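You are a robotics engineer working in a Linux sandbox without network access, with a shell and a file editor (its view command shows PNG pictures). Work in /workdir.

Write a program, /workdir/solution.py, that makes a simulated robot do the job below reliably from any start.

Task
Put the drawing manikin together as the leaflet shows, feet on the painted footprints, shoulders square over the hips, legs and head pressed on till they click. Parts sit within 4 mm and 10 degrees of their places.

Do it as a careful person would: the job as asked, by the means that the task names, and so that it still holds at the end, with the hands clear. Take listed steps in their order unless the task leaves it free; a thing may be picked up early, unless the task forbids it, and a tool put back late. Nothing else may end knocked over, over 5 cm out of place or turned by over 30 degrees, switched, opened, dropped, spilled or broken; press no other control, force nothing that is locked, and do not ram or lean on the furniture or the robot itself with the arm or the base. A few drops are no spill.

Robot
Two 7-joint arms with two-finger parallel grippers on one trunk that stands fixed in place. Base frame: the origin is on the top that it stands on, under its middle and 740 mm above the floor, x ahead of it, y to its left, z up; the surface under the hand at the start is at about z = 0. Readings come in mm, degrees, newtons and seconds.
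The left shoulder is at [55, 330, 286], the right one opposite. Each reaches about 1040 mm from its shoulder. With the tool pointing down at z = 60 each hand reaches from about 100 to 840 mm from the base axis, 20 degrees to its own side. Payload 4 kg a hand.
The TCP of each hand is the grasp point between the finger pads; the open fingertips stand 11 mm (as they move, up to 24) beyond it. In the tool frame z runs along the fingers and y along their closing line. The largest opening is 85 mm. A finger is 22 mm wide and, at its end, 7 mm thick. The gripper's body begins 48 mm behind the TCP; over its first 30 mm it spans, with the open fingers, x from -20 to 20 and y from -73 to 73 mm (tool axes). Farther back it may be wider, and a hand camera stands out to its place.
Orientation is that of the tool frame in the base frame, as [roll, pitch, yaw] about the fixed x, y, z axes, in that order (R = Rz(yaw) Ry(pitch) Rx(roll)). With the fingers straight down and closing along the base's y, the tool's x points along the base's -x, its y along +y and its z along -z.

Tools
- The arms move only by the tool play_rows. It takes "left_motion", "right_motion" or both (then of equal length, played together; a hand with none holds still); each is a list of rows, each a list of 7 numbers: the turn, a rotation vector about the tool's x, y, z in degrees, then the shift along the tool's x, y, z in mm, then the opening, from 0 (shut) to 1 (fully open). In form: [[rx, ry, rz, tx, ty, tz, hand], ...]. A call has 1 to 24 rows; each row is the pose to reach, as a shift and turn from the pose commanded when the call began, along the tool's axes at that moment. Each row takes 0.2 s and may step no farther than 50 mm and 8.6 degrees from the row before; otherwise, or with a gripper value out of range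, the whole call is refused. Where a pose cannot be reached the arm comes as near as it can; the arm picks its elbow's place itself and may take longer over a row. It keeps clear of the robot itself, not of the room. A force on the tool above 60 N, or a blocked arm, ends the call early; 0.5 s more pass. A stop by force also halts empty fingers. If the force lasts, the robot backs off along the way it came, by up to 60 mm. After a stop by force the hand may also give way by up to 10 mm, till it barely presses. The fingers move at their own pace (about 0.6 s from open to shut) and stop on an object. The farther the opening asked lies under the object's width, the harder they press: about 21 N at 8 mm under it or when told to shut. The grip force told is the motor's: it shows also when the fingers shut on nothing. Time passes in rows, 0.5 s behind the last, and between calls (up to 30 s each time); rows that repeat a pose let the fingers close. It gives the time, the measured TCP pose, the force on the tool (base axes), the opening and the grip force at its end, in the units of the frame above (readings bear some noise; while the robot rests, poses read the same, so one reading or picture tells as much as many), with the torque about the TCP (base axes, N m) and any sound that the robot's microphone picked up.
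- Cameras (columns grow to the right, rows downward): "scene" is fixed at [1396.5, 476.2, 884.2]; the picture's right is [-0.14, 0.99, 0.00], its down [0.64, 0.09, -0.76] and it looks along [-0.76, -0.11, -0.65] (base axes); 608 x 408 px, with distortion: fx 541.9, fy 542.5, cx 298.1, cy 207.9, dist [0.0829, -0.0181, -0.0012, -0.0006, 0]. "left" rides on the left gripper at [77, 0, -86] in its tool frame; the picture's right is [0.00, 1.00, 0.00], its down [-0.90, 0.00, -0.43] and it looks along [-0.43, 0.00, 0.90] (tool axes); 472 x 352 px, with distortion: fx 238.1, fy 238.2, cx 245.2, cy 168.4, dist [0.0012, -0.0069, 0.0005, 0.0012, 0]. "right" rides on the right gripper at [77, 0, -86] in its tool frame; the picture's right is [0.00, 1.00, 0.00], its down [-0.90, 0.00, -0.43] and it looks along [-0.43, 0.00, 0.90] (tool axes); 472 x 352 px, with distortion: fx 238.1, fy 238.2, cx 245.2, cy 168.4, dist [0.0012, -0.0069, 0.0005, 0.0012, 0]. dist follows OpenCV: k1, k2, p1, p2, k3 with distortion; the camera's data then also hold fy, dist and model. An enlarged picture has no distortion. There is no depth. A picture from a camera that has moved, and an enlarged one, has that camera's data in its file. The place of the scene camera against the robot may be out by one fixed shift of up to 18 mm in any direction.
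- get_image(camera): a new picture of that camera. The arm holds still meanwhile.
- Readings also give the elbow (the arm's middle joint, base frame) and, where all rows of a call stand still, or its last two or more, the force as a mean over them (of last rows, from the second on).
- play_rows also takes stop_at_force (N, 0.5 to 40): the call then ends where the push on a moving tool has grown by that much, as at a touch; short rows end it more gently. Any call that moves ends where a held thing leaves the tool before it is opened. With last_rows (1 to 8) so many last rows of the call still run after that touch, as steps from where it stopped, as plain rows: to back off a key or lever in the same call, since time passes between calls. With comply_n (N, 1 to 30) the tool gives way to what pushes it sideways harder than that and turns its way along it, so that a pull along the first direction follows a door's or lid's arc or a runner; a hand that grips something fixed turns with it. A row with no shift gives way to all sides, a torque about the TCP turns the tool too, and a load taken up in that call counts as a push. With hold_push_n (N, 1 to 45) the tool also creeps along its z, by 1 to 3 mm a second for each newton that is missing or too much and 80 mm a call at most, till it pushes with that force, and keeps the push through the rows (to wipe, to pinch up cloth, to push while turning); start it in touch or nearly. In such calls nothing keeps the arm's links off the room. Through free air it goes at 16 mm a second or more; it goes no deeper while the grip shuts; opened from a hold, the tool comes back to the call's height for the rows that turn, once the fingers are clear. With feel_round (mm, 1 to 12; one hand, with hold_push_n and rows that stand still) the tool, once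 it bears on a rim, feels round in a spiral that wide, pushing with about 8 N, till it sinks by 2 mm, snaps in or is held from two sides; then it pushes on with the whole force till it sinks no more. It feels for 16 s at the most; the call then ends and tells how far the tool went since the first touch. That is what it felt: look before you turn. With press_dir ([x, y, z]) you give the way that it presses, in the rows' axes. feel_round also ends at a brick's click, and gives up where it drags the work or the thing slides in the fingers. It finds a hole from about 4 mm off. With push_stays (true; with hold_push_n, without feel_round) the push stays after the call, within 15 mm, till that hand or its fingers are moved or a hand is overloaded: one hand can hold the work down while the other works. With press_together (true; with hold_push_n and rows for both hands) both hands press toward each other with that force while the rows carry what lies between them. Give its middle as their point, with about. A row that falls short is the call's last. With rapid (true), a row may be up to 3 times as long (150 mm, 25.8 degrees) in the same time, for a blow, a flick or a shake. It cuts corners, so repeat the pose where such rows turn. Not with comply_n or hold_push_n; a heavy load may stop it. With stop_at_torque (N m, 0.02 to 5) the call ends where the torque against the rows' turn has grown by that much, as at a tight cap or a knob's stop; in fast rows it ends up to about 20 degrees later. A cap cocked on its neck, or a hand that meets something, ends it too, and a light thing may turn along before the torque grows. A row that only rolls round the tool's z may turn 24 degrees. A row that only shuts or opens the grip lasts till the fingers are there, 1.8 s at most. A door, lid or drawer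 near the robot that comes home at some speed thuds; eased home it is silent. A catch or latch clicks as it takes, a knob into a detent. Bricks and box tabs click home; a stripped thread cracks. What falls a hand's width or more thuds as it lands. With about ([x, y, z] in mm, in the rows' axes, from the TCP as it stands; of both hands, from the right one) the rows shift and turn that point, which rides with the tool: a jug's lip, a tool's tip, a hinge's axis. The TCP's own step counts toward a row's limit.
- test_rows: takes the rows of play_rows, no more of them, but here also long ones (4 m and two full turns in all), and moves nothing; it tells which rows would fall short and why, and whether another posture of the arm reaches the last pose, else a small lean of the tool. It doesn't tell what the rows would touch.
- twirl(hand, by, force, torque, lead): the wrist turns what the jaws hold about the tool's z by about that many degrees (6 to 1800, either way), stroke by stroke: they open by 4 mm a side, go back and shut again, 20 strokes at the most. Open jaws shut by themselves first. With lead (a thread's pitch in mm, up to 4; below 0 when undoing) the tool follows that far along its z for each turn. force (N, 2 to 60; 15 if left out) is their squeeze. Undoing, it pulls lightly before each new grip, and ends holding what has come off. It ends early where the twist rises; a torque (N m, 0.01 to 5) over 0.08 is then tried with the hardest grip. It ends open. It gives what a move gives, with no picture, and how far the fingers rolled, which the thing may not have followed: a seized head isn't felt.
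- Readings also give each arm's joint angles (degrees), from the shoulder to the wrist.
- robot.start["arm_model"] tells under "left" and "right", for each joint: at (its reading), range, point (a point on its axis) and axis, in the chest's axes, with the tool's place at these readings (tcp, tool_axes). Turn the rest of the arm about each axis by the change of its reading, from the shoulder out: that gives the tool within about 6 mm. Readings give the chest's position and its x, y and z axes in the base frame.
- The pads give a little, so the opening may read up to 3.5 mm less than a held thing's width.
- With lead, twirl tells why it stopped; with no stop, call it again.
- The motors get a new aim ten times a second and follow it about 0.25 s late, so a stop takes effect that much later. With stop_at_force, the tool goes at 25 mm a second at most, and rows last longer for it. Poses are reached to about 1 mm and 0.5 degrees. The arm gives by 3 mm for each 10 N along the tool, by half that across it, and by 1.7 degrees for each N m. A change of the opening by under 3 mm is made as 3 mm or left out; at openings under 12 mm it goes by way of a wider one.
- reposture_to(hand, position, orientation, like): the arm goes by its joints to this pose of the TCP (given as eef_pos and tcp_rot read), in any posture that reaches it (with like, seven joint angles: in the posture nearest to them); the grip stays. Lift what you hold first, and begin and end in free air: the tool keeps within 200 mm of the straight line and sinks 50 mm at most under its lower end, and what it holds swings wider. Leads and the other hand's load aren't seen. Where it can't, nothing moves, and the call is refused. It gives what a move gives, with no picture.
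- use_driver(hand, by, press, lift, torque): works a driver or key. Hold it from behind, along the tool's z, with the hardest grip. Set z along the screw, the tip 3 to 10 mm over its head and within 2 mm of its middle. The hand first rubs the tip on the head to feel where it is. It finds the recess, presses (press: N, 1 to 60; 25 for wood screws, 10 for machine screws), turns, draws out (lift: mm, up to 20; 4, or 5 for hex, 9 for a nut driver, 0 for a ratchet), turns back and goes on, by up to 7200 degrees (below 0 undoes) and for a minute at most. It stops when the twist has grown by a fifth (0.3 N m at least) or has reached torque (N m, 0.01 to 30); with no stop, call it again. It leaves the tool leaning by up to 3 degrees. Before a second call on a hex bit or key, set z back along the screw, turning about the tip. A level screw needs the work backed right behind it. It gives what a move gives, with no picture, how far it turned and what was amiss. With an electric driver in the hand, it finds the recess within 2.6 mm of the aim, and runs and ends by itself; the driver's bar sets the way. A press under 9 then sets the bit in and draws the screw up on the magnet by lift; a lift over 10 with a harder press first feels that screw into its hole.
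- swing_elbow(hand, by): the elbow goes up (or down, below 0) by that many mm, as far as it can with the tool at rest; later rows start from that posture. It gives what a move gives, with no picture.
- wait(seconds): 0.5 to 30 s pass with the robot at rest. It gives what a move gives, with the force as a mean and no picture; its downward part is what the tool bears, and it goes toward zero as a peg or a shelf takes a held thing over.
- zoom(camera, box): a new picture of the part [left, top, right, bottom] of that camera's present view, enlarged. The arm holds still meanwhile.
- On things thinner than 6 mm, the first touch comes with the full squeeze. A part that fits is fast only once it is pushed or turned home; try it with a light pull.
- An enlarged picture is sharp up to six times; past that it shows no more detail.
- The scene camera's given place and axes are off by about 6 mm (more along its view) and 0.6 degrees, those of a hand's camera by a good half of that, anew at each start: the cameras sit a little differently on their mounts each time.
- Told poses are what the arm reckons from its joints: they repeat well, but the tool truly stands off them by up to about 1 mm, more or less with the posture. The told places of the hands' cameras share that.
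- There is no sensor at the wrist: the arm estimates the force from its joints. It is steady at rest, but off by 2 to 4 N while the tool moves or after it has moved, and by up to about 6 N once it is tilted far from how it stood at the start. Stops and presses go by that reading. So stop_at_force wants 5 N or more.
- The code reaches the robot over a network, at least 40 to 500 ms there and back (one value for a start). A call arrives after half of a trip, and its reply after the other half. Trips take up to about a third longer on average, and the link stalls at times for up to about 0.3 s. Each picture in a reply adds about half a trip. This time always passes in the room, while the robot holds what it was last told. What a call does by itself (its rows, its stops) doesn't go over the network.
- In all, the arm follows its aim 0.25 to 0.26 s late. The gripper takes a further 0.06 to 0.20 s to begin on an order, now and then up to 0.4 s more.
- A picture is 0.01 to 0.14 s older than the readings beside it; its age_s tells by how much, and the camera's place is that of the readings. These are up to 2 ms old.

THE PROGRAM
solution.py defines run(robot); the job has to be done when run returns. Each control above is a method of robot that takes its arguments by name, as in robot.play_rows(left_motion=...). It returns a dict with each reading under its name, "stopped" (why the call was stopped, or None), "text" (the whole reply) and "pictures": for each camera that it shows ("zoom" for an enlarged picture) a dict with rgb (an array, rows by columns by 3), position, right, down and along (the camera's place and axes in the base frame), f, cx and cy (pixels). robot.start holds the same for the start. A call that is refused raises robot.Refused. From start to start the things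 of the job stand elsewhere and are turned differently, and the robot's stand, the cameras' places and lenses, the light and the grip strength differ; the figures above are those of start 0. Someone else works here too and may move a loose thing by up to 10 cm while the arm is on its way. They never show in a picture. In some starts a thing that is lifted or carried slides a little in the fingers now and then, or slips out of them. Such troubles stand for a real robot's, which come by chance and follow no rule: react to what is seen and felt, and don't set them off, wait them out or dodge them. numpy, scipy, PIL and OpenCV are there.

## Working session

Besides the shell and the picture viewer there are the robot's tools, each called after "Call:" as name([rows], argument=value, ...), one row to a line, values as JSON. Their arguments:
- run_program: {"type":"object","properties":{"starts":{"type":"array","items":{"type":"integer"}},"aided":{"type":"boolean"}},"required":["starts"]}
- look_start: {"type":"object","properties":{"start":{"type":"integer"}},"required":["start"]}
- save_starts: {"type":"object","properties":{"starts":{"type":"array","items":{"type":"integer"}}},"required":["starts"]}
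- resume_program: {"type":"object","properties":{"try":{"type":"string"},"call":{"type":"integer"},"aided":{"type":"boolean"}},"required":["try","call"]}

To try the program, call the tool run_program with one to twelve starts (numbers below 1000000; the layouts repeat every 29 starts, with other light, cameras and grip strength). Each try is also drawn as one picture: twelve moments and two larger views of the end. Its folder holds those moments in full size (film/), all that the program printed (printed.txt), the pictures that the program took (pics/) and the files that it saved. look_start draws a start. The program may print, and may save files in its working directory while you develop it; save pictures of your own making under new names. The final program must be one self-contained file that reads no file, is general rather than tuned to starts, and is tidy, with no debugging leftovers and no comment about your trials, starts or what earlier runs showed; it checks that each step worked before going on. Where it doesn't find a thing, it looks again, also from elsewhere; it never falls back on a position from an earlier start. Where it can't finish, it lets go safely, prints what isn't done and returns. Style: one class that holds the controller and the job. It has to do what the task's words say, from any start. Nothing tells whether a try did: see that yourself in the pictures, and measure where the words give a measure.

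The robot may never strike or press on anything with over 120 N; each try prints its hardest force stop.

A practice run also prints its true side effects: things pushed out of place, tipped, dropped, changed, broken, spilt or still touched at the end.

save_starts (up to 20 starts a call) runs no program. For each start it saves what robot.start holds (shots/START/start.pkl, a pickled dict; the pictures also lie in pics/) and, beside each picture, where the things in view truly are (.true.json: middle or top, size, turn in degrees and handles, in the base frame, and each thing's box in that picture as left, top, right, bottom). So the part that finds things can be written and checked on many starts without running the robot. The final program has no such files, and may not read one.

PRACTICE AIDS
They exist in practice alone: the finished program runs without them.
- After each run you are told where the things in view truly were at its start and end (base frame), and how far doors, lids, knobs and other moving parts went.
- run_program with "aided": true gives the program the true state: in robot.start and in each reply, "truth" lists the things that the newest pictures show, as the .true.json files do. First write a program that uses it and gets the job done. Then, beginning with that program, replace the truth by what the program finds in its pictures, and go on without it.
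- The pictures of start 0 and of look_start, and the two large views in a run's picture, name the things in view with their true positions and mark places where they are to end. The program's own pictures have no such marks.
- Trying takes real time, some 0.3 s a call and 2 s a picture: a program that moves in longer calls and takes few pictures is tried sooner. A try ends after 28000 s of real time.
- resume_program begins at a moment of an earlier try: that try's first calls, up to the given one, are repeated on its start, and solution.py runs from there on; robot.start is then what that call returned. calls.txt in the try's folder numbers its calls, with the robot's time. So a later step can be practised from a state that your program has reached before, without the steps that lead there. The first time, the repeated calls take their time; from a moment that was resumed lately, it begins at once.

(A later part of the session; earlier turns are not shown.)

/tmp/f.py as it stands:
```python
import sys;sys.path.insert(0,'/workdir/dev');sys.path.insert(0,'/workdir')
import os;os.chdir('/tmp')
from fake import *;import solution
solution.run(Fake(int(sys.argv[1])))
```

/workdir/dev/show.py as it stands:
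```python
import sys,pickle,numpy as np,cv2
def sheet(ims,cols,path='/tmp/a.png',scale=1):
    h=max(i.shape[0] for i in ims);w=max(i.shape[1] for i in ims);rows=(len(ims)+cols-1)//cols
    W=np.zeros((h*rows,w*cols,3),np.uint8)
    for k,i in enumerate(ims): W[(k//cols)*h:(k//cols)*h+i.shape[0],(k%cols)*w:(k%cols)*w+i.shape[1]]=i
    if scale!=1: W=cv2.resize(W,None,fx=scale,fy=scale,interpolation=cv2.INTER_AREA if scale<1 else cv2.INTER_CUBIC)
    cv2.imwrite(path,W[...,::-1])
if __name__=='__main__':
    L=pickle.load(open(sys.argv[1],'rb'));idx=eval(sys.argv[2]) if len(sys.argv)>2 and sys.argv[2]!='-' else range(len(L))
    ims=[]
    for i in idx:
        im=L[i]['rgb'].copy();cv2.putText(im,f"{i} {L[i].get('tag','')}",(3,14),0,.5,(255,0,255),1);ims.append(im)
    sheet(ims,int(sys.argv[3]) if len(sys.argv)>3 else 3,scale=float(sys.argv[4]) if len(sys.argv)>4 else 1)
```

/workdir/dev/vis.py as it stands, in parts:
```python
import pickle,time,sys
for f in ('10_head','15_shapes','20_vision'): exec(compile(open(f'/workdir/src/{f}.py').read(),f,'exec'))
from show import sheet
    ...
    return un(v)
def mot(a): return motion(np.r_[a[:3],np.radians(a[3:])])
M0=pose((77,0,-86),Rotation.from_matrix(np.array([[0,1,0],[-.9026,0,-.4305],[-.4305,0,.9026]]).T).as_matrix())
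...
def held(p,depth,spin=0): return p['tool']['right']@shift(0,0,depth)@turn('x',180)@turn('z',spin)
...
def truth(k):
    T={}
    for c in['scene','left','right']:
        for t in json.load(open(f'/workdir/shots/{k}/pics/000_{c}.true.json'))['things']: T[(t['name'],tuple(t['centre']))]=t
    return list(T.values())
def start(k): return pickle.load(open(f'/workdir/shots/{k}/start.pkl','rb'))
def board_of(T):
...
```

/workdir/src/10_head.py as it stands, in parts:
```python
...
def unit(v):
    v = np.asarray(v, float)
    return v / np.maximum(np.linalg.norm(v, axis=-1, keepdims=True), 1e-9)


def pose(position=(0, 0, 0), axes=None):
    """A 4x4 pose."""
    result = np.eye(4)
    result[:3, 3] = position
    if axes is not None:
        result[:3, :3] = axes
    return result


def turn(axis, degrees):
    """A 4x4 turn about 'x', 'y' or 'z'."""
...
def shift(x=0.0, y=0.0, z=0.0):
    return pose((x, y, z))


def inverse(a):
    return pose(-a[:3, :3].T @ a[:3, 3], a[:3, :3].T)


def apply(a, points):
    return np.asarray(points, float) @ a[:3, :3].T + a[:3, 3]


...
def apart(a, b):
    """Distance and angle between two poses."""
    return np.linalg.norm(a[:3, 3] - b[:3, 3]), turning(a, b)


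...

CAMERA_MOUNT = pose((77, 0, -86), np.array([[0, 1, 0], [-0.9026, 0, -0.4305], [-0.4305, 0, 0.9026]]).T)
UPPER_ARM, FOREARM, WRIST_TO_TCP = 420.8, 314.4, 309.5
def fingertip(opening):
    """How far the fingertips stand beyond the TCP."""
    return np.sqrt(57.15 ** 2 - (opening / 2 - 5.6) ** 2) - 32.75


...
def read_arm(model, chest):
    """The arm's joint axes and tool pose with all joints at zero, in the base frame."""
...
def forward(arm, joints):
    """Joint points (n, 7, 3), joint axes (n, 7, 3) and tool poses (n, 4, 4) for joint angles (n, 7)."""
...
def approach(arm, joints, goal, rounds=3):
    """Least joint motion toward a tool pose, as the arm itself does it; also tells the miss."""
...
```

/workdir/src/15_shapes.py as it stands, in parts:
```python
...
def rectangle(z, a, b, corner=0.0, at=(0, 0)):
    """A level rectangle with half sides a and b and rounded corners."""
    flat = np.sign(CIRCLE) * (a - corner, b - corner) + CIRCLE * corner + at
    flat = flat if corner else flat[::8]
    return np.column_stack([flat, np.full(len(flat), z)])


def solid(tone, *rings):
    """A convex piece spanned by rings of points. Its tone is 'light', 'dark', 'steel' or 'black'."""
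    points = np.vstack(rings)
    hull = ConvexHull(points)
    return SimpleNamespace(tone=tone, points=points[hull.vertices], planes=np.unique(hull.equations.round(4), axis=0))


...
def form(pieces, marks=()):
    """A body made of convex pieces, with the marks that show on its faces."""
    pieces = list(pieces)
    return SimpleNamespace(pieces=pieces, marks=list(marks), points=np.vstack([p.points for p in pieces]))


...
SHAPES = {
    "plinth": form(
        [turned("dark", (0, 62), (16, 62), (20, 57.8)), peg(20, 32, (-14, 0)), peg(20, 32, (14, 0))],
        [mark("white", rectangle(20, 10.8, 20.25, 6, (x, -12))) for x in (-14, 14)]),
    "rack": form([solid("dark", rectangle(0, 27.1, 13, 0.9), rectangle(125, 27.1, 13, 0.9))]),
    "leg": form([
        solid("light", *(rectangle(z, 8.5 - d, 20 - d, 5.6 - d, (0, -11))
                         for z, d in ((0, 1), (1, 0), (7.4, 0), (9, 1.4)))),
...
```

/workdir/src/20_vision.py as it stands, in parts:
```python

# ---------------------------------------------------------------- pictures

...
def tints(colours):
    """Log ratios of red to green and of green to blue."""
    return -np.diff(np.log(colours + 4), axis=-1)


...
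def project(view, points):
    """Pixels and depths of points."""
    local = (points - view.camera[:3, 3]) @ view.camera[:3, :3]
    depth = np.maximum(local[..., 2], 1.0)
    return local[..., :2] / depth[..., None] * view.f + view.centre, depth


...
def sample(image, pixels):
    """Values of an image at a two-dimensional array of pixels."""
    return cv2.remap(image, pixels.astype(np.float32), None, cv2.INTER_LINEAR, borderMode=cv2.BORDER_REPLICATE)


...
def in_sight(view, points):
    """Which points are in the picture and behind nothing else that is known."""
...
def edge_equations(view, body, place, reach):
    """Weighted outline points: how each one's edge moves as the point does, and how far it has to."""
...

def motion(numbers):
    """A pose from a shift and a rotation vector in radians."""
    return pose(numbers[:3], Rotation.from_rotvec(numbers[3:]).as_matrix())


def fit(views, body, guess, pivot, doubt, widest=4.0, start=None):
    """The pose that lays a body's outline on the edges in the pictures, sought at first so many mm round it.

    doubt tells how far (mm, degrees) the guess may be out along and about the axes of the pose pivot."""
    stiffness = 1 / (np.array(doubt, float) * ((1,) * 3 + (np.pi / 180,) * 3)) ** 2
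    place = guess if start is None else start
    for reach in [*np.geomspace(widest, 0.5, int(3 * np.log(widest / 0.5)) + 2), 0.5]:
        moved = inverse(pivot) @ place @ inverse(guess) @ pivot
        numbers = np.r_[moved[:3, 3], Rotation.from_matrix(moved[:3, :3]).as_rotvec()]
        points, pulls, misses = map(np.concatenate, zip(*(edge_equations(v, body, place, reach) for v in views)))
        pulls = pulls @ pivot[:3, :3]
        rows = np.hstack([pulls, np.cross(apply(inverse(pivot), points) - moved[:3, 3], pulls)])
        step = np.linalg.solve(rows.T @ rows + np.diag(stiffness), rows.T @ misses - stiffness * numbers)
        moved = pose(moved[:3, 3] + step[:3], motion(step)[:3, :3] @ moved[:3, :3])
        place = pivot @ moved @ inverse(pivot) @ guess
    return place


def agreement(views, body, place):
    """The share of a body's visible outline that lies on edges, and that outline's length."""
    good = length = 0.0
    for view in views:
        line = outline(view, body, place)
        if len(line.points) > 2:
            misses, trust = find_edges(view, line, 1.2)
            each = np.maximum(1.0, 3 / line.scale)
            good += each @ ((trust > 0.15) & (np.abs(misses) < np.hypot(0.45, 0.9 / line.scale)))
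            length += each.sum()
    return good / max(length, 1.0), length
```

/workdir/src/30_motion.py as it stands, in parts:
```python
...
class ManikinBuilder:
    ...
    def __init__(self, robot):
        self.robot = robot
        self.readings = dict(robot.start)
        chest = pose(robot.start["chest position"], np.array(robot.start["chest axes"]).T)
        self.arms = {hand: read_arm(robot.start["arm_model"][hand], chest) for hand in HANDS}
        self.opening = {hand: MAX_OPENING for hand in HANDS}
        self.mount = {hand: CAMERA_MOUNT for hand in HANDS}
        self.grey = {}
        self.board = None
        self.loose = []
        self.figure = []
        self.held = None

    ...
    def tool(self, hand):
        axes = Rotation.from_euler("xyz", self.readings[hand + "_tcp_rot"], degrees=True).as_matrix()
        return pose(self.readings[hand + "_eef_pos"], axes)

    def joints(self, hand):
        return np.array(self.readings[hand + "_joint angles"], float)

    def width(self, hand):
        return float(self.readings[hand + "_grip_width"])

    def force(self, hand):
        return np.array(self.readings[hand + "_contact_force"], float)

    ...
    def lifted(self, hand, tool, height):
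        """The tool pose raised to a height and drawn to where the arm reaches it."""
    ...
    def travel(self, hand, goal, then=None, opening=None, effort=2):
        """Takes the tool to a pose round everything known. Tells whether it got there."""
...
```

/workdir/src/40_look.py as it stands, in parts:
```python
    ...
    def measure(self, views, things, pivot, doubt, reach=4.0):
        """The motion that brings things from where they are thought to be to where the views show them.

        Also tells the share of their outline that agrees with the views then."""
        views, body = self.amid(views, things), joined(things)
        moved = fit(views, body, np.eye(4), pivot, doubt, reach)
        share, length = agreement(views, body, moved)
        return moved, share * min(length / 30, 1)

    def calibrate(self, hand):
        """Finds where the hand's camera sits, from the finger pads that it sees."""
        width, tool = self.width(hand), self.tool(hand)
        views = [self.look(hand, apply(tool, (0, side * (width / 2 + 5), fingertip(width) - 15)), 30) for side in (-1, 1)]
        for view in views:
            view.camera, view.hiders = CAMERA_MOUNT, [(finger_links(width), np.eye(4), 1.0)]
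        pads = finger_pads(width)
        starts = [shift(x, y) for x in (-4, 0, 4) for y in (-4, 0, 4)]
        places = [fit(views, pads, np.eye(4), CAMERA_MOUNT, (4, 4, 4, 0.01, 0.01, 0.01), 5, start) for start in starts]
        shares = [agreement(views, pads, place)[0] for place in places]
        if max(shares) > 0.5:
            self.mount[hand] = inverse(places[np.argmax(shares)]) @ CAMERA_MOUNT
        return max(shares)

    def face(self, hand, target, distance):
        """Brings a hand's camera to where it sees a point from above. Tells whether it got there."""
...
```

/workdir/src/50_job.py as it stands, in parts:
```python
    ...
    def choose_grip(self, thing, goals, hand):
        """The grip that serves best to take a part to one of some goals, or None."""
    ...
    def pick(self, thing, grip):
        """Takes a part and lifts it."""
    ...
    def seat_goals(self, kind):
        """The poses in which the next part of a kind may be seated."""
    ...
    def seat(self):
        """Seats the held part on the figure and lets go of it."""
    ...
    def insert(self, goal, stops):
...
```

```bash
cd /workdir; python3 - <<'E'
p='/workdir/src/15_shapes.py';s=open(p).read()
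s=s.replace('''    "leg": form([
''','''    "leaflet": form([solid("white", *(rectangle(z, 210, 2, at=(0, 2)) for z in (0, 297)))]),
    "leg": form([
''')
open(p,'w').write(s)
E
cat > dev/exp.py <<'E'
"""truth-aided development subclass with logging"""
import pickle,time,glob,sys,traceback
for f in sorted(glob.glob('/workdir/src/*.py')): 
    pass
SRC=''.join(open(f).read() for f in sorted(glob.glob('/workdir/src/*.py')))
open('/tmp/built_%d.py'%__import__('os').getpid(),'w').write(SRC)
exec(compile(SRC,'/tmp/built_%d.py'%__import__('os').getpid(),'exec'))
np.set_printoptions(precision=1,suppress=True,linewidth=170)
def down(p,yaw,tilt=0): return pose(p)@turn('z',yaw)@turn('y',tilt)@turn('x',180)
def kind_of(t): return t['name'].split()[-1]
def true_pose(t):
    k=kind_of(t);P=pose([*t['centre'][:2],t['foot_top_z'][0]])@turn('z',t['yaw'])
    if k=='leg': P=P@shift(0,9.9,0)
    if k=='arm': P=pose([*t['centre'][:2],135.3])@turn('z',t['yaw'])@shift(-10.7,0,0)@turn('y',3)
    if k=='leaflet': P=P@shift(0,-96.5,0)@turn('x',-26)
    return P
class Logged(ManikinBuilder):
    quiet=False
    def __init__(s,robot):
        super().__init__(robot);s.log=[];s.t0=time.time()
    def call(s,name,**k):
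        r=super().call(name,**k)
        if name=='zoom': s.pic=dict(r['pictures']['zoom']);s.pic['truth']=r.get('truth');return r
        h=k.get('hand') or ('left' if 'left_motion' in k else 'right')
        if 'clock' in r and not s.quiet:
            opt={a:b for a,b in k.items() if not a.endswith('motion') and a not in('hand','position','orientation','like','press_dir')}
            print(f"{r['clock']:6.1f}",name[:4],h[0],len(k.get(h+'_motion',[])),opt or '',s.tool(h)[:3,3],'q',np.round(s.joints(h)).astype(int),'F',s.force(h),'w',s.width(h),r.get(h+'_gripper_force'),[l for l in r['text'].split('\n') if not l.startswith(('left_','right_','chest','clock')) and 'joints allow' not in l] or '')
        return r
    def look(s,hand,*a,**k):
        v=super().look(hand,*a,**k);p=s.pic
        p.update(tag=sys._getframe(1).f_code.co_name,hand=hand,tool={h:s.tool(h) for h in HANDS},width={h:s.width(h) for h in HANDS},mount=s.mount[hand],grey=s.grey.get(hand),board=s.board,
                 things=[(t.kind,t.place.copy(),w) for w,l in(('loose',s.loose),('figure',s.figure),('held',[s.held] if s.held else [])) for t in l],clock=s.readings['clock'])
        s.log.append(p);return v
    def measure(s,views,things,pivot,doubt,*a,**k):
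        m,share=super().measure(views,things,pivot,doubt,*a,**k);d=inverse(pivot)@m@pivot
        if not s.quiet: print('       fit',sys._getframe(1).f_code.co_name,len(s.log)-1,[t.kind for t in things],d[:3,3],Rotation.from_matrix(d[:3,:3]).as_rotvec(degrees=True),round(share,2))
        return m,share
    def save(s): pickle.dump(s.log,open('log.pkl','wb'))
class X(Logged):
    def from_truth(s):
        T=s.robot.start['truth'];b=[t for t in T if kind_of(t)=='board'][0];s.board=pose([*b['centre'][:2],0])@turn('z',b['yaw'])
        s.loose=[SimpleNamespace(kind=kind_of(t),place=true_pose(t)) for t in T if kind_of(t) not in('board','plinth')]
        s.loose.append(SimpleNamespace(kind='rack',place=s.board@shift(250,80,10)))
        s.figure=[SimpleNamespace(kind='plinth',place=s.board@shift(0,30,10))]
        s.near,s.far=HANDS if s.board[1,3]>0 else HANDS[::-1]
E
cat > solution.py <<'E'
import sys; sys.path.insert(0,'/workdir/dev')
from exp import *
def run(robot):
    b=X(robot);b.from_truth();sx=-1 if b.near=='left' else 1
    try:
        def survey(h,x,dist):
            P=apply(b.board,(x,-20,10))
            if not b.face(h,P,dist): print('NO FACE');return
            v=b.look(h)
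            if h not in b.grey:
                g=np.stack(np.meshgrid(np.arange(-330,331,15),np.arange(-110,111,15),[10]),-1).reshape(-1,3);g=apply(b.board,g);g=g[in_sight(v,g)]
                b.grey[h]=np.median(tints(sample(v.image,project(v,g)[0][None])[0]),0)
                print('calib',b.calibrate(h),(b.mount[h]-CAMERA_MOUNT)[:3,3],b.grey[h]*100)
            for t in b.loose+b.figure:
                c=apply(t.place,SHAPES[t.kind].points.mean(0))
                if t.kind not in('leaflet','arm') and in_sight(v,c[None])[0] and np.linalg.norm(c-P)<270: b.look(h,apply(t.place,SHAPES[t.kind].points),25)
        survey(b.far,sx*230,400)
        print('park',b.travel(b.far,down((400,330*sx,330),180)))
        survey(b.near,0,400);survey(b.near,-sx*230,400)
        for kind in 'leg leg hips ball chest arm arm neck head'.split():
            t0=time.time();opts=[(b.choose_grip(t,b.seat_goals(kind),b.near),t) for t in b.loose if t.kind==kind]
            opts=[o for o in opts if o[0]]
            g,t=min(opts,key=lambda o:o[0].cost)
            print('=====',kind,'cost',round(g.cost),'width',g.width,'tool',g.tool[:3,3],g.tool[:3,2],round(time.time()-t0,1))
            b.pick(t,g);b.seat()
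        b.travel(b.near,b.lifted(b.near,b.tool(b.near),380))
    finally: b.save()
E
cat > dev/fake.py <<'E'
"""stand-in for the robot: kinematics, painted pictures, crude grasping"""
import pickle,json,os
from exp import *
COL={'light':(200,150,98),'dark':(110,80,58),'steel':(150,152,158),'black':(35,35,38),'white':(235,235,235),'hole':(25,18,12)}
def load_truth(k):
    T={}
    for c in['scene','left','right']:
        for t in json.load(open(f'/workdir/shots/{k}/pics/000_{c}.true.json'))['things']: T[(t['name'],tuple(t['centre']))]=t
    return list(T.values())
class Fake:
    class Refused(Exception): pass
    def __init__(s,k):
        s.start=pickle.load(open(f'/workdir/shots/{k}/start.pkl','rb'));T=s.start['truth']=load_truth(k)
        s.r={k:v for k,v in s.start.items() if k not in('pictures','truth','arm_model')}
        chest=pose(s.start['chest position'],np.array(s.start['chest axes']).T);s.arms={h:read_arm(s.start['arm_model'][h],chest) for h in HANDS}
        b=[t for t in T if kind_of(t)=='board'][0];s.board=pose([*b['centre'][:2],0])@turn('z',b['yaw'])
        s.things=[SimpleNamespace(kind=kind_of(t),place=true_pose(t)) for t in T if kind_of(t) not in('board','plinth')]
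        s.things+=[SimpleNamespace(kind='rack',place=s.board@shift(250,80,10)),SimpleNamespace(kind='plinth',place=s.board@shift(0,30,10))]
        s.held=None;s.r['clock']=0.;s.repost=0
        for h in HANDS: s.put(h,np.array(s.r[h+'_joint angles'],float),0)
    def T(s,h): return forward(s.arms[h],np.array([s.r[h+'_joint angles']],float))[2][0]
    def put(s,h,q,dt):
        s.r[h+'_joint angles']=q;T=s.T(h);s.r[h+'_eef_pos']=T[:3,3];s.r[h+'_tcp_rot']=Rotation.from_matrix(T[:3,:3]).as_euler('xyz',degrees=True)
        if s.held and s.held[0]==h: s.held[1].place=T@s.held[2]
        s.r['clock']=round(s.r['clock']+dt,1);s.r['text']='';return dict(s.r)
    def play_rows(s,**k):
        h='left' if 'left_motion' in k else 'right';q=np.array(s.r[h+'_joint angles'],float)[None];T=forward(s.arms[h],q)[2][0];rows=k[h+'_motion'];prev=np.eye(4)
        assert 1<=len(rows)<=24
        for r in rows:
            D=pose(r[3:6],Rotation.from_rotvec(r[:3],degrees=True).as_matrix());d,a=apart(D,prev);assert d<=50 and a<=8.6,(d,a);prev=D
            q=approach(s.arms[h],q,T@D)[0]
        w=rows[-1][6]*85
        if s.held and s.held[0]==h:
            if w>s.r[h+'_grip_width']+1: s.release();s.r[h+'_grip_width']=w
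        else:
            if w==0:
                for t in s.things:
                    if t.kind not in PARTS: continue
                    H=inverse(T)@t.place;P=apply(H,surface(t.kind));tip=fingertip(25);P=P[(np.abs(P[:,0])<11)&(P[:,2]<tip)&(P[:,2]>tip-38)&(np.abs(P[:,1])<s.r[h+'_grip_width']/2)]
                    if len(P): w=np.ptp(P[:,1])-.7;s.held=(h,t,shift(y=-(P[:,1].max()+P[:,1].min())/2)@H);break
            s.r[h+'_grip_width']=w
        return s.put(h,q[0],.2*len(rows)+.8)
    def release(s): s.held=None
    def reposture_to(s,hand,like,**k):
        s.repost+=1;return s.put(hand,np.array(like),1+np.abs(np.array(like)-s.r[hand+'_joint angles']).max()/17)
    def zoom(s,camera,box):
        p=s.start['pictures'][camera];z=min(472/(box[2]-box[0]),351/(box[3]-box[1]),20);c=np.array([box[0]+box[2],box[1]+box[3]])/2
        C=s.T(camera)@CAMERA_MOUNT if camera!='scene' else pose(p['position'],np.c_[p['right'],p['down'],p['along']])
        pic=dict(f=p['f']*z,cx=236+(p['cx']-c[0])*z,cy=175+(p['cy']-c[1])*z,position=C[:3,3],right=C[:3,0],down=C[:3,1],along=C[:3,2])
        v=SimpleNamespace(camera=C,f=pic['f'],centre=np.array([pic['cx'],pic['cy']]));im=np.empty((702,944,3),np.uint8);im[:]=(178,162,138)
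        def paint(P,col):
            if ((P-C[:3,3])@C[:3,2]).max()<15: return
            u=np.clip(project(v,P)[0]*2+.5,-1e5,1e5);cv2.fillConvexPoly(im,np.round(cv2.convexHull(u.astype(np.float32))*8).astype(np.int32),col,cv2.LINE_8,3)
        for x in range(-380,380,76):
            for y in(-150,-50,50):
                P=apply(s.board,np.vstack([rectangle(z,38,50,at=(x+38,y+50)) for z in(0,10)]))
                if ((P-C[:3,3])@C[:3,2]).min()>10: paint(P,(128,128,128))
        items=[(SHAPES[t.kind],t.place) for t in s.things]+[(f(s.r[h+'_grip_width']),s.T(h)) for h in HANDS for f in(finger_pads,finger_links)]
        todo=[]
        for body,place in items:
            ds=[]
            for i,pc in enumerate(body.pieces):
                P=apply(place,pc.points);ds.append(np.linalg.norm(P.mean(0)-C[:3,3])+(200 if len(P)==8 and pc.tone=='white' else 0))
                if ((P-C[:3,3])@C[:3,2]).min()>10: todo.append((ds[-1],P,tuple(int(a*(1-.07*(i%3))) for a in COL[pc.tone])))
            for m in body.marks:
                P=apply(place,m.points)
                if unit(C[:3,3]-P[0])@unit(place[:3,:3]@m.lift)>.1 and ((P-C[:3,3])@C[:3,2]).min()>10: todo.append((ds[0]-.01,P,COL[m.tone]))
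        for _,P,col in sorted(todo,key=lambda a:-a[0]): paint(P,col)
        pic['rgb']=cv2.resize(im,(472,351),interpolation=cv2.INTER_AREA);s.r['clock']=round(s.r['clock']+.3,1)
        return {'pictures':{'zoom':pic}}
_S={}
def surface(kind):
    if kind not in _S:
        rng=np.random.default_rng(0);out=[]
        for p in SHAPES[kind].pieces:
            F=p.points[ConvexHull(p.points).simplices];w=rng.dirichlet((1,1,1),(len(F),12));out.append((w@F).reshape(-1,3))
        _S[kind]=np.vstack(out)
    return _S[kind]
E
time python3 /tmp/f.py 0 2>&1 | tail -150 | cut -c1-170
```

```text
  11.8 play l 5  [405.  312.9 302.3] q [-118  -25  -92   99  -25   81 -150] F [0. 0. 0.] w 85.0 0.1 ['']
calib 0.7788018433179723 [ 0.   0.  -0.1] [0. 0.]
  16.4 play l 7  [567.7 475.5 302.3] q [-169  -42 -114   64  -38   94 -136] F [0. 0. 0.] w 85.0 0.1 ['']
===== leg cost 54 width 22.4 tool [  0.   -0.  119.1] [-0.  0. -1.] 2.8
  20.5 play l 9  [289.5 306.4 214.1] q [ -90  -22  -72  127  -23   62 -151] F [0. 0. 0.] w 36.4 0.1 ['']
       fit confirm 21 ['leg'] [-0.2 -0.1  0.5] [-0.  -0.  -0.1] 0.97
  22.2 play l 3  [287.7 351.2 199.6] q [-101  -16  -77  130  -19   56 -146] F [0. 0. 0.] w 36.4 0.1 ['']
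       fit confirm 22 ['leg'] [ 0.   0.1 -0.1] [-0.   0.   0.1] 0.95
  26.5 play l 16 {'stop_at_force': 9} [287.7 351.3 129.5] q [-129  -21 -104  138  -32   41 -133] F [0. 0. 0.] w 36.4 0.1 ['']
  27.5 play l 1  [287.7 351.3 129.5] q [-129  -21 -104  138  -32   41 -133] F [0. 0. 0.] w 21.626311374154266 0.1 ['']
  29.3 play l 5  [287.7 351.3 164.5] q [-116  -17  -92  134  -23   48 -143] F [0. 0. 0.] w 21.626311374154266 0.1 ['']
  31.1 play l 5  [287.7 351.3 280.1] q [ -82  -19  -55  118  -16   73 -149] F [0. 0. 0.] w 21.626311374154266 0.1 ['']
  45.1 repo l 0  [415.4 334.8 280.1] q [-129  -20 -107  101  -20   74   72] F [0. 0. 0.] w 21.626311374154266 0.1 ['']
       fit measure_hold 23 ['leg'] [ 0.2  0.  -0.1] [-0.  -0.1  0.1] 0.91
       fit measure_support 24 ['plinth'] [-0.  -0.   0.3] [0.1 0.  0.1] 1.0
  47.3 play l 4  [447.1 366.7 187.3] q [-145  -31 -116  106  -31   63   85] F [0. 0. 0.] w 21.626311374154266 0.1 ['']
       fit measure_hold 25 ['leg'] [ 0.1  0.  -0.1] [ 0.  -0.1 -0.2] 0.91
       fit measure_support 25 ['plinth'] [-0. -0.  0.] [ 0.  -0.  -0.1] 1.0
  49.8 play l 7 {'stop_at_force': 8} [438.6 358.2 165.2] q [-144  -32 -118  110  -33   59   87] F [0. 0. 0.] w 21.626311374154266 0.1 ['']
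  52.4 play l 9 {'stop_at_force': 7} [438.6 358.2 148.2] q [-146  -33 -119  111  -35   56   88] F [0. 0. 0.] w 21.626311374154266 0.1 ['']
short -1.000000562794522
  55.2 play l 10 {'hold_push_n': 22} [438.6 358.2 148.2] q [-146  -33 -119  111  -35   56   88] F [0. 0. 0.] w 21.626311374154266 0.1 ['']
short after press -1.000000562794522
  56.2 play l 1  [438.6 358.2 148.2] q [-146  -33 -119  111  -35   56   88] F [0. 0. 0.] w 28.626311374154263 0.1 ['']
  57.8 play l 4  [438.5 358.3 203.2] q [-142  -29 -114  106  -29   64   83] F [0. 0. 0.] w 28.626311374154263 0.1 ['']
  58.8 play l 1  [438.5 358.3 203.2] q [-142  -29 -114  106  -29   64   83] F [0. 0. 0.] w 70.0 0.1 ['']
       fit measure_support 26 ['plinth'] [ 0. -0. -0.] [ 0.   0.  -0.2] 1.0
       fit insert 26 ['leg'] [-0.1 -0.  -0.6] [-0.1  0.   0.1] 0.93
seated leg [-0.1 -0.  -0.6] [-0.1  0.   0.1] 0.9347823696630141
===== leg cost 50 width 22.4 tool [  0.   -0.  119.1] [-0.  0. -1.] 3.0
  60.9 play l 5  [438.5 358.3 310. ] q [-137  -22 -109   93  -21   80   75] F [0. 0. 0.] w 36.4 0.1 ['']
  67.0 repo l 0  [221.1 193.6 310. ] q [-50 -32 -49 116 -23  86 102] F [0. 0. 0.] w 36.4 0.1 ['']
  68.6 play l 4  [221.1 193.6 214.1] q [-57 -30 -63 130 -29  67 104] F [0. 0. 0.] w 36.4 0.1 ['']
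       fit confirm 27 ['leg'] [-0.1 -0.2  0.5] [ 0.  -0.   0.3] 0.96
  70.3 play l 3  [265.7 189.4 199.7] q [-73 -27 -79 127 -30  62 105] F [0. 0. 0.] w 36.4 0.1 ['']
       fit confirm 28 ['leg'] [ 0.1  0.  -0.1] [-0.   0.  -0.1] 0.96
  74.4 play l 15 {'stop_at_force': 9} [265.8 189.5 129.5] q [-89 -30 -97 135 -41  49 115] F [0. 0. 0.] w 36.4 0.1 ['']
  75.4 play l 1  [265.8 189.5 129.5] q [-89 -30 -97 135 -41  49 115] F [0. 0. 0.] w 21.656122774936268 0.1 ['']
  77.2 play l 5  [265.8 189.5 164.5] q [-81 -28 -88 131 -34  55 109] F [0. 0. 0.] w 21.656122774936268 0.1 ['']
  79.6 play l 8  [367.2 341.4 214.2] q [-125  -19 -104  117  -21   60  136] F [0. 0. 0.] w 21.656122774936268 0.1 ['']
       fit measure_hold 29 ['leg'] [ 0.3 -0.  -0.1] [-0.  -0.1 -0.1] 0.94
       fit measure_support 30 ['plinth'] [-0.1  0.1 -0. ] [-0.1 -0.  -0.1] 1.0
  81.6 play l 3  [410.4 329.9 187.2] q [-134  -27 -112  113  -29   60  140] F [0. 0. 0.] w 21.656122774936268 0.1 ['']
       fit measure_hold 31 ['leg'] [ 0.  0. -0.] [-0.  -0.1 -0.2] 0.89
       fit measure_support 31 ['plinth'] [ 0.  -0.  -0.1] [-0. -0.  0.] 1.0
  84.1 play l 7 {'stop_at_force': 8} [418.9 338.3 165.2] q [-139  -30 -115  114  -32   57  145] F [0. 0. 0.] w 21.656122774936268 0.1 ['']
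  86.7 play l 9 {'stop_at_force': 7} [418.9 338.3 148.2] q [-140  -31 -117  115  -35   55  147] F [0. 0. 0.] w 21.656122774936268 0.1 ['']
short -1.000000588490984
  89.5 play l 10 {'hold_push_n': 22} [418.9 338.3 148.2] q [-140  -31 -117  115  -35   55  147] F [0. 0. 0.] w 21.656122774936268 0.1 ['']
short after press -1.0000005884912255
  90.5 play l 1  [418.9 338.3 148.2] q [-140  -31 -117  115  -35   55  147] F [0. 0. 0.] w 28.656122774936268 0.1 ['']
  92.1 play l 4  [418.9 338.4 203.2] q [-136  -27 -112  110  -28   63  140] F [0. 0. 0.] w 28.656122774936268 0.1 ['']
  93.1 play l 1  [418.9 338.4 203.2] q [-136  -27 -112  110  -28   63  140] F [0. 0. 0.] w 70.0 0.1 ['']
       fit measure_support 32 ['plinth'] [-0.   0.  -0.1] [ 0.  -0.1 -0. ] 1.0
       fit insert 32 ['leg'] [-0.1 -0.1 -0.7] [-0.   0.1 -0.7] 0.89
seated leg [-0.1 -0.1 -0.7] [-0.   0.1 -0.7] 0.8908524458526691
===== hips cost 119 width 32 tool [ 8.7  0.  25.1] [-0.5 -0.  -0.9] 0.3
  94.6 play l 2  [418.9 338.4 203.2] q [-136  -27 -112  110  -28   63  140] F [0. 0. 0.] w 46.0 0.1 ['']
 102.2 repo l 0  [185.2 203.5 117.3] q [-102  -27 -152  128    2   54   28] F [0. 0. 0.] w 46.0 0.1 ['']
       fit confirm 33 ['hips'] [-0.  -0.5  0.4] [0.  0.  0.2] 1.0
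 103.9 play l 3  [229.5 211.6  96.1] q [-109  -32 -151  126    3   50   34] F [0. 0. 0.] w 46.0 0.1 ['']
       fit confirm 34 ['hips'] [ 0.1  0.2 -0.1] [ 0.   0.  -0.1] 1.0
 108.0 play l 15 {'stop_at_force': 9} [222.7 246.1  35.4] q [-114  -41 -153  133    1   34   37] F [0. 0. 0.] w 46.0 0.1 ['']
 109.0 play l 1  [222.7 246.1  35.4] q [-114  -41 -153  133    1   34   37] F [0. 0. 0.] w 31.161686130317424 0.1 ['']
 110.8 play l 5  [222.7 246.1  70.4] q [-112  -35 -151  132    3   41   36] F [0. 0. 0.] w 31.161686130317424 0.1 ['']
 112.2 play l 3  [222.7 246.1 120.1] q [-109  -26 -148  130    7   51   35] F [0. 0. 0.] w 31.161686130317424 0.1 ['']
 118.7 repo l 0  [390.7 373.5 235.2] q [-83 -17 -80 130   8  31 129] F [0. 0. 0.] w 31.161686130317424 0.1 ['']
       fit measure_hold 35 ['hips'] [ 0.1  0.  -0. ] [0.1 0.1 0.1] 0.94
       fit measure_support 36 ['leg', 'leg'] [-0.1  0.6 -0.8] [-0.1  0.1  0.5] 0.88
 120.7 play l 3  [422.  342.  219.5] q [-98 -21 -98 126   4  30 127] F [0. 0. 0.] w 31.161686130317424 0.1 ['']
       fit measure_hold 37 ['hips'] [ 0.1 -0.  -0.1] [ 0.  -0.  -0.1] 0.92
       fit measure_support 37 ['leg', 'leg'] [ 0.4 -0.2 -0.4] [0.  0.1 0.2] 0.92
 123.0 play l 6 {'stop_at_force': 8} [422.5 342.2 197.1] q [-103  -23 -104  128    1   26  128] F [0. 0. 0.] w 31.161686130317424 0.1 ['']
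 125.4 play l 8 {'stop_at_force': 7} [422.5 342.2 181.8] q [-107  -24 -108  130    0   22  129] F [0. 0. 0.] w 31.161686130317424 0.1 ['']
short -0.999831313867503
 126.4 play l 1  [422.5 342.2 181.8] q [-107  -24 -108  130    0   22  129] F [0. 0. 0.] w 38.16168613031742 0.1 ['']
 128.0 play l 4  [403.1 322.6 229.4] q [-87 -21 -92 126   5  35 122] F [0. 0. 0.] w 38.16168613031742 0.1 ['']
 129.0 play l 1  [403.1 322.6 229.4] q [-87 -21 -92 126   5  35 122] F [0. 0. 0.] w 70.0 0.1 ['']
       fit measure_support 38 ['leg', 'leg'] [-0.1 -0.   0. ] [ 0.  0. -0.] 0.9
       fit insert 38 ['hips'] [-0.  -0.  -0.9] [-0.  -1.2  1.6] 0.49
seated hips [-0.  -0.  -0.9] [-0.  -1.2  1.6] 0.49230553676311756
===== ball cost 40 width 27.5 tool [ 0.   0.  25.8] [-0. -0. -1.] 0.7
 132.5 play l 12  [485.3 287.9 120.8] q [-142  -39 -126  105  -38   56  137] F [0. 0. 0.] w 41.5 0.1 ['']
       fit confirm 39 ['ball'] [-0.  -0.   0.2] [ 0.  -0.   0.1] 1.0
 134.2 play l 3  [529. 277. 106.] q [-145  -45 -128   97  -40   59  135] F [0. 0. 0.] w 41.5 0.1 ['']
       fit confirm 40 ['ball'] [-0. -0.  0.] [ 0. -0. -0.] 1.0
 138.3 play l 15 {'stop_at_force': 9} [529. 277.  36.] q [-148  -51 -133  100  -47   51  140] F [0. 0. 0.] w 41.5 0.1 ['']
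 139.3 play l 1  [529. 277.  36.] q [-148  -51 -133  100  -47   51  140] F [0. 0. 0.] w 26.75105780573418 0.1 ['']
 141.1 play l 5  [529. 277.  71.] q [-146  -48 -130   99  -44   55  137] F [0. 0. 0.] w 26.75105780573418 0.1 ['']
 144.3 play l 12  [385.  359.6 286.5] q [-129  -12 -109  105  -12   72  128] F [0. 0. 0.] w 26.75105780573418 0.1 ['']
 145.5 play l 2  [385.  359.6 286.5] q [-129  -12 -109  105  -12   72  128] F [0. 0. 0.] w 26.75105780573418 0.1 ['']
 146.7 play l 2  [385.  359.6 286.5] q [-129  -12 -109  105  -12   72  128] F [0. 0. 0.] w 26.75105780573418 0.1 ['']
 147.9 play l 2  [385.  359.6 286.5] q [-129  -12 -109  105  -12   72  128] F [0. 0. 0.] w 26.75105780573418 0.1 ['']
 149.5 play l 4  [471.8 336.9 286.5] q [-141  -26 -115   91  -24   78  133] F [0. 0. 0.] w 26.75105780573418 0.1 ['']
 150.7 play l 2  [471.8 336.9 286.5] q [-141  -26 -115   91  -24   78  133] F [0. 0. 0.] w 26.75105780573418 0.1 ['']
 151.9 play l 2  [471.8 336.9 286.5] q [-141  -26 -115   91  -24   78  133] F [0. 0. 0.] w 26.75105780573418 0.1 ['']
 153.1 play l 2  [471.8 336.9 286.5] q [-141  -26 -115   91  -24   78  133] F [0. 0. 0.] w 26.75105780573418 0.1 ['']
 154.5 play l 3  [428.4 348.2 286.5] q [-135  -20 -112   98  -19   75  132] F [0. 0. 0.] w 26.75105780573418 0.1 ['']
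 155.7 play l 2  [428.4 348.2 286.5] q [-135  -20 -112   98  -19   75  132] F [0. 0. 0.] w 26.75105780573418 0.1 ['']
 156.9 play l 2  [428.4 348.2 286.5] q [-135  -20 -112   98  -19   75  132] F [0. 0. 0.] w 26.75105780573418 0.1 ['']
 158.1 play l 2  [428.4 348.2 286.5] q [-135  -20 -112   98  -19   75  132] F [0. 0. 0.] w 26.75105780573418 0.1 ['']
 159.5 play l 3  [428.4 348.2 271.5] q [-136  -21 -112  100  -20   73  133] F [0. 0. 0.] w 26.75105780573418 0.1 ['']
 160.7 play l 2  [428.4 348.2 271.5] q [-136  -21 -112  100  -20   73  133] F [0. 0. 0.] w 26.75105780573418 0.1 ['']
 161.9 play l 2  [428.4 348.2 271.5] q [-136  -21 -112  100  -20   73  133] F [0. 0. 0.] w 26.75105780573418 0.1 ['']
 163.1 play l 2  [428.4 348.2 271.5] q [-136  -21 -112  100  -20   73  133] F [0. 0. 0.] w 26.75105780573418 0.1 ['']
 164.7 play l 4  [385.  359.6 286.5] q [-128  -13 -107  105  -13   72  129] F [0. 0. 0.] w 26.75105780573418 0.1 ['']
 165.9 play l 2  [385.  359.6 286.5] q [-128  -13 -107  105  -13   72  129] F [0. 0. 0.] w 26.75105780573418 0.1 ['']
 167.1 play l 2  [385.  359.6 286.5] q [-128  -13 -107  105  -13   72  129] F [0. 0. 0.] w 26.75105780573418 0.1 ['']
 168.3 play l 2  [385.  359.6 286.5] q [-128  -13 -107  105  -13   72  129] F [0. 0. 0.] w 26.75105780573418 0.1 ['']
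 169.9 play l 4  [471.8 336.9 286.5] q [-140  -26 -114   91  -25   79  133] F [0. 0. 0.] w 26.75105780573418 0.1 ['']
 171.1 play l 2  [471.8 336.9 286.5] q [-140  -26 -114   91  -25   79  133] F [0. 0. 0.] w 26.75105780573418 0.1 ['']
 172.3 play l 2  [471.8 336.9 286.5] q [-140  -26 -114   91  -25   79  133] F [0. 0. 0.] w 26.75105780573418 0.1 ['']
 173.5 play l 2  [471.8 336.9 286.5] q [-140  -26 -114   91  -25   79  133] F [0. 0. 0.] w 26.75105780573418 0.1 ['']
 174.9 play l 3  [428.4 348.2 286.5] q [-135  -21 -110   98  -20   75  133] F [0. 0. 0.] w 26.75105780573418 0.1 ['']
 176.1 play l 2  [428.4 348.2 286.5] q [-135  -21 -110   98  -20   75  133] F [0. 0. 0.] w 26.75105780573418 0.1 ['']
 177.3 play l 2  [428.4 348.2 286.5] q [-135  -21 -110   98  -20   75  133] F [0. 0. 0.] w 26.75105780573418 0.1 ['']
 178.5 play l 2  [428.4 348.2 286.5] q [-135  -21 -110   98  -20   75  133] F [0. 0. 0.] w 26.75105780573418 0.1 ['']
 179.9 play l 3  [428.4 348.2 271.5] q [-135  -21 -111  100  -21   73  134] F [0. 0. 0.] w 26.75105780573418 0.1 ['']
 181.1 play l 2  [428.4 348.2 271.5] q [-135  -21 -111  100  -21   73  134] F [0. 0. 0.] w 26.75105780573418 0.1 ['']
 182.3 play l 2  [428.4 348.2 271.5] q [-135  -21 -111  100  -21   73  134] F [0. 0. 0.] w 26.75105780573418 0.1 ['']
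 183.5 play l 2  [428.4 348.2 271.5] q [-135  -21 -111  100  -21   73  134] F [0. 0. 0.] w 26.75105780573418 0.1 ['']
 185.1 play l 4  [385.  359.6 286.5] q [-127  -13 -106  105  -14   72  130] F [0. 0. 0.] w 26.75105780573418 0.1 ['']
 186.3 play l 2  [385.  359.6 286.5] q [-127  -13 -106  105  -14   72  130] F [0. 0. 0.] w 26.75105780573418 0.1 ['']
 187.5 play l 2  [385.  359.6 286.5] q [-127  -13 -106  105  -14   72  130] F [0. 0. 0.] w 26.75105780573418 0.1 ['']
 188.7 play l 2  [385.  359.6 286.5] q [-127  -13 -106  105  -14   72  130] F [0. 0. 0.] w 26.75105780573418 0.1 ['']
 190.3 play l 4  [471.8 336.9 286.5] q [-140  -27 -113   91  -25   79  134] F [0. 0. 0.] w 26.75105780573418 0.1 ['']
 191.5 play l 2  [471.8 336.9 286.5] q [-140  -27 -113   91  -25   79  134] F [0. 0. 0.] w 26.75105780573418 0.1 ['']
 192.7 play l 2  [471.8 336.9 286.5] q [-140  -27 -113   91  -25   79  134] F [0. 0. 0.] w 26.75105780573418 0.1 ['']
 193.9 play l 2  [471.8 336.9 286.5] q [-140  -27 -113   91  -25   79  134] F [0. 0. 0.] w 26.75105780573418 0.1 ['']
 195.3 play l 3  [428.4 348.2 286.5] q [-134  -21 -110   98  -20   76  133] F [0. 0. 0.] w 26.75105780573418 0.1 ['']
 196.5 play l 2  [428.4 348.2 286.5] q [-134  -21 -110   98  -20   76  133] F [0. 0. 0.] w 26.75105780573418 0.1 ['']
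 197.7 play l 2  [428.4 348.2 286.5] q [-134  -21 -110   98  -20   76  133] F [0. 0. 0.] w 26.75105780573418 0.1 ['']
 198.9 play l 2  [428.4 348.2 286.5] q [-134  -21 -110   98  -20   76  133] F [0. 0. 0.] w 26.75105780573418 0.1 ['']
 200.3 play l 3  [428.4 348.2 271.5] q [-135  -22 -110  100  -21   73  134] F [0. 0. 0.] w 26.75105780573418 0.1 ['']
 201.5 play l 2  [428.4 348.2 271.5] q [-135  -22 -110  100  -21   73  134] F [0. 0. 0.] w 26.75105780573418 0.1 ['']
 202.7 play l 2  [428.4 348.2 271.5] q [-135  -22 -110  100  -21   73  134] F [0. 0. 0.] w 26.75105780573418 0.1 ['']
 203.9 play l 2  [428.4 348.2 271.5] q [-135  -22 -110  100  -21   73  134] F [0. 0. 0.] w 26.75105780573418 0.1 ['']
Traceback (most recent call last):
  File "/tmp/f.py", line 4, in <module>
    solution.run(Fake(int(sys.argv[1])))
    ~~~~~~~~~~~~^^^^^^^^^^^^^^^^^^^^^^^^
  File "/workdir/solution.py", line 25, in run
    b.pick(t,g);b.seat()
                ~~~~~~^^
  File "/tmp/built_3128.py", line 1192, in seat
    self.stand_off(hand, stops[0], passable)
    ~~~~~~~~~~~~~~^^^^^^^^^^^^^^^^^^^^^^^^^^
  File "/tmp/built_3128.py", line 967, in stand_off
    raise RuntimeError("the arm finds no way there")
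RuntimeError: the arm finds no way there
real	0m21.648s
user	0m21.678s
sys	0m0.119s
```

```bash
cd /workdir; python3 - <<'E'
p='/workdir/src/20_vision.py';s=open(p).read()
a=s.index('    stiffness = 1 /');b=s.index('def agreement')
s=s[:a]+'''    stiffness = 1 / (np.array(doubt, float) * ((1,) * 3 + (np.pi / 180,) * 3)) ** 2
    pivot = squared(pivot)
    moved = np.eye(4) if start is None else inverse(pivot) @ start @ pivot
    for reach in [*np.geomspace(widest, 0.5, int(3 * np.log(widest / 0.5)) + 2), 0.5]:
        place = pivot @ moved @ inverse(pivot)
        numbers = np.r_[moved[:3, 3], Rotation.from_matrix(moved[:3, :3]).as_rotvec()]
        points, pulls, misses = map(np.concatenate, zip(*(edge_equations(v, body, place, reach) for v in views)))
        pulls = pulls @ pivot[:3, :3]
        rows = np.hstack([pulls, np.cross(apply(inverse(pivot), points) - moved[:3, 3], pulls)])
        step = np.linalg.solve(rows.T @ rows + np.diag(stiffness), rows.T @ misses - stiffness * numbers)
        moved = pose(moved[:3, 3] + step[:3], Rotation.from_rotvec(step[3:]).as_matrix() @ moved[:3, :3])
    return squared(pivot @ moved @ inverse(pivot))


'''+s[b:]
s=s.replace('''def fit(views, body, guess, pivot, doubt, widest=4.0, start=None):
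    """The pose that lays a body's outline on the edges in the pictures, sought at first so many mm round it.

    doubt tells how far (mm, degrees) the guess may be out along and about the axes of the pose pivot."""''','''def fit(views, body, pivot, doubt, widest=4.0, start=None):
    """The motion that lays a body's outline on the edges in the pictures, sought at first so many mm round it.

    doubt tells how far (mm, degrees) the body may be out along and about the axes of the pose pivot."""''')
a=s.index('def motion(');b=s.index('def fit(');s=s[:a]+s[b:]
open(p,'w').write(s)
p='/workdir/src/10_head.py';s=open(p).read()
s=s.replace('''def apply(a, points):''','''def squared(a):
    """A pose rid of rounding errors."""
    return pose(a[:3, 3], Rotation.from_matrix(a[:3, :3]).as_matrix())


def apply(a, points):''')
s=s.replace('''CAMERA_MOUNT = pose((77, 0, -86), np.array([[0, 1, 0], [-0.9026, 0, -0.4305], [-0.4305, 0, 0.9026]]).T)''','''CAMERA_MOUNT = shift(77, 0, -86) @ turn("y", -25.5) @ turn("z", 90)''')
open(p,'w').write(s)
p='/workdir/src/40_look.py';s=open(p).read()
s=s.replace("fit(views, body, np.eye(4), pivot","fit(views, body, pivot").replace("fit(views, pads, np.eye(4), CAM","fit(views, pads, CAM")
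open(p,'w').write(s)
p='/workdir/dev/vis.py';s=open(p).read()
s=s.replace("def mot(a): return motion(np.r_[a[:3],np.radians(a[3:])])","def mot(a): return pose(a[:3],Rotation.from_rotvec(a[3:],degrees=True).as_matrix())").replace("('10_head','15_shapes','20_vision')","('10_head','15_shapes','17_parts','20_vision')")
open(p,'w').write(s)
E
python3 -c "
import sys;sys.path.insert(0,'dev')
from vis import *
print(np.abs(CAMERA_MOUNT-M0).max())"
for k in 0 18 ; do python3 /tmp/f.py $k 2>&1 | grep -E "=====|repo|seated|Error|park|NO|File" | cut -c1-130; done
```

```text
1.4758164085360015e-05
  10.0 repo r 0  [ 400. -330.  330.] q [110 -26  84  99  26  84 150] F [0. 0. 0.] w 85.0 0.1 ['']
park True
===== leg cost 54 width 22.4 tool [  0.   -0.  119.1] [-0.  0. -1.] 2.9
  45.1 repo l 0  [415.4 334.8 280.1] q [-129  -20 -107  101  -20   74   72] F [0. 0. 0.] w 21.626326267181717 0.1 ['']
seated leg [-0.1 -0.  -0.6] [-0.1  0.   0.1] 0.9319202959164341
===== leg cost 50 width 22.4 tool [  0.   -0.  119.1] [-0.  0. -1.] 3.0
  67.0 repo l 0  [221.1 193.6 310. ] q [-50 -32 -49 116 -23  86 102] F [0. 0. 0.] w 36.4 0.1 ['']
seated leg [-0.1 -0.1 -0.7] [-0.   0.2 -0.6] 0.8909244011855161
===== hips cost 119 width 32 tool [ 8.7  0.  25.1] [-0.5 -0.  -0.9] 0.3
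 102.4 repo l 0  [185.2 203.5 117.3] q [-102  -27 -152  128    2   54   28] F [0. 0. 0.] w 46.0 0.1 ['']
 119.1 repo l 0  [390.7 373.4 235.2] q [-83 -17 -80 130   8  31 128] F [0. 0. 0.] w 31.161538755165214 0.1 ['']
seated hips [ 0.1  0.1 -1. ] [ 0.  -0.2 -0.3] 0.9009902321113916
===== ball cost 39 width 27.5 tool [ 0.   0.  25.8] [-0. -0. -1.] 0.8
seated ball [-0.   0.  -0.9] [-0.1 -0.1 -1.5] 0.9743589743589743
===== chest cost 40 width 33.8 tool [-0.  -0.  48.3] [ 0.  0. -1.] 0.3
 175.7 repo l 0  [287.3 321.5 250. ] q [-111  -48  -54  123  -37   90 -149] F [0. 0. 0.] w 47.79999999999999 0.1 ['']
seated chest [-0.   0.1 -0.8] [-0.   0.1  0.2] 0.9045643153526971
===== arm cost 50 width 18.8 tool [19.7 -0.   5.3] [ 0.  0. -1.] 1.0
  File "/tmp/f.py", line 4, in <module>
  File "/workdir/solution.py", line 25, in run
  File "/tmp/built_3253.py", line 1118, in pick
  File "/tmp/built_3253.py", line 967, in stand_off
    raise RuntimeError("the arm finds no way there")
RuntimeError: the arm finds no way there
   9.9 repo l 0  [400. 330. 330.] q [110 -26  84  99  26  84 150] F [0. 0. 0.] w 85.0 0.1 ['']
park True
===== leg cost 19 width 22.4 tool [ -0.    0.  119.1] [ 0. -0. -1.] 2.1
seated leg [ 0.1  0.  -0.6] [-0.  -0.1 -0.9] 0.9131911725088147
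===== leg cost 81 width 22.4 tool [  0.    0.  119.1] [-0. -0. -1.] 2.9
  File "/tmp/f.py", line 4, in <module>
  File "/workdir/solution.py", line 25, in run
  File "/tmp/built_3259.py", line 1118, in pick
  File "/tmp/built_3259.py", line 967, in stand_off
    raise RuntimeError("the arm finds no way there")
RuntimeError: the arm finds no way there
```

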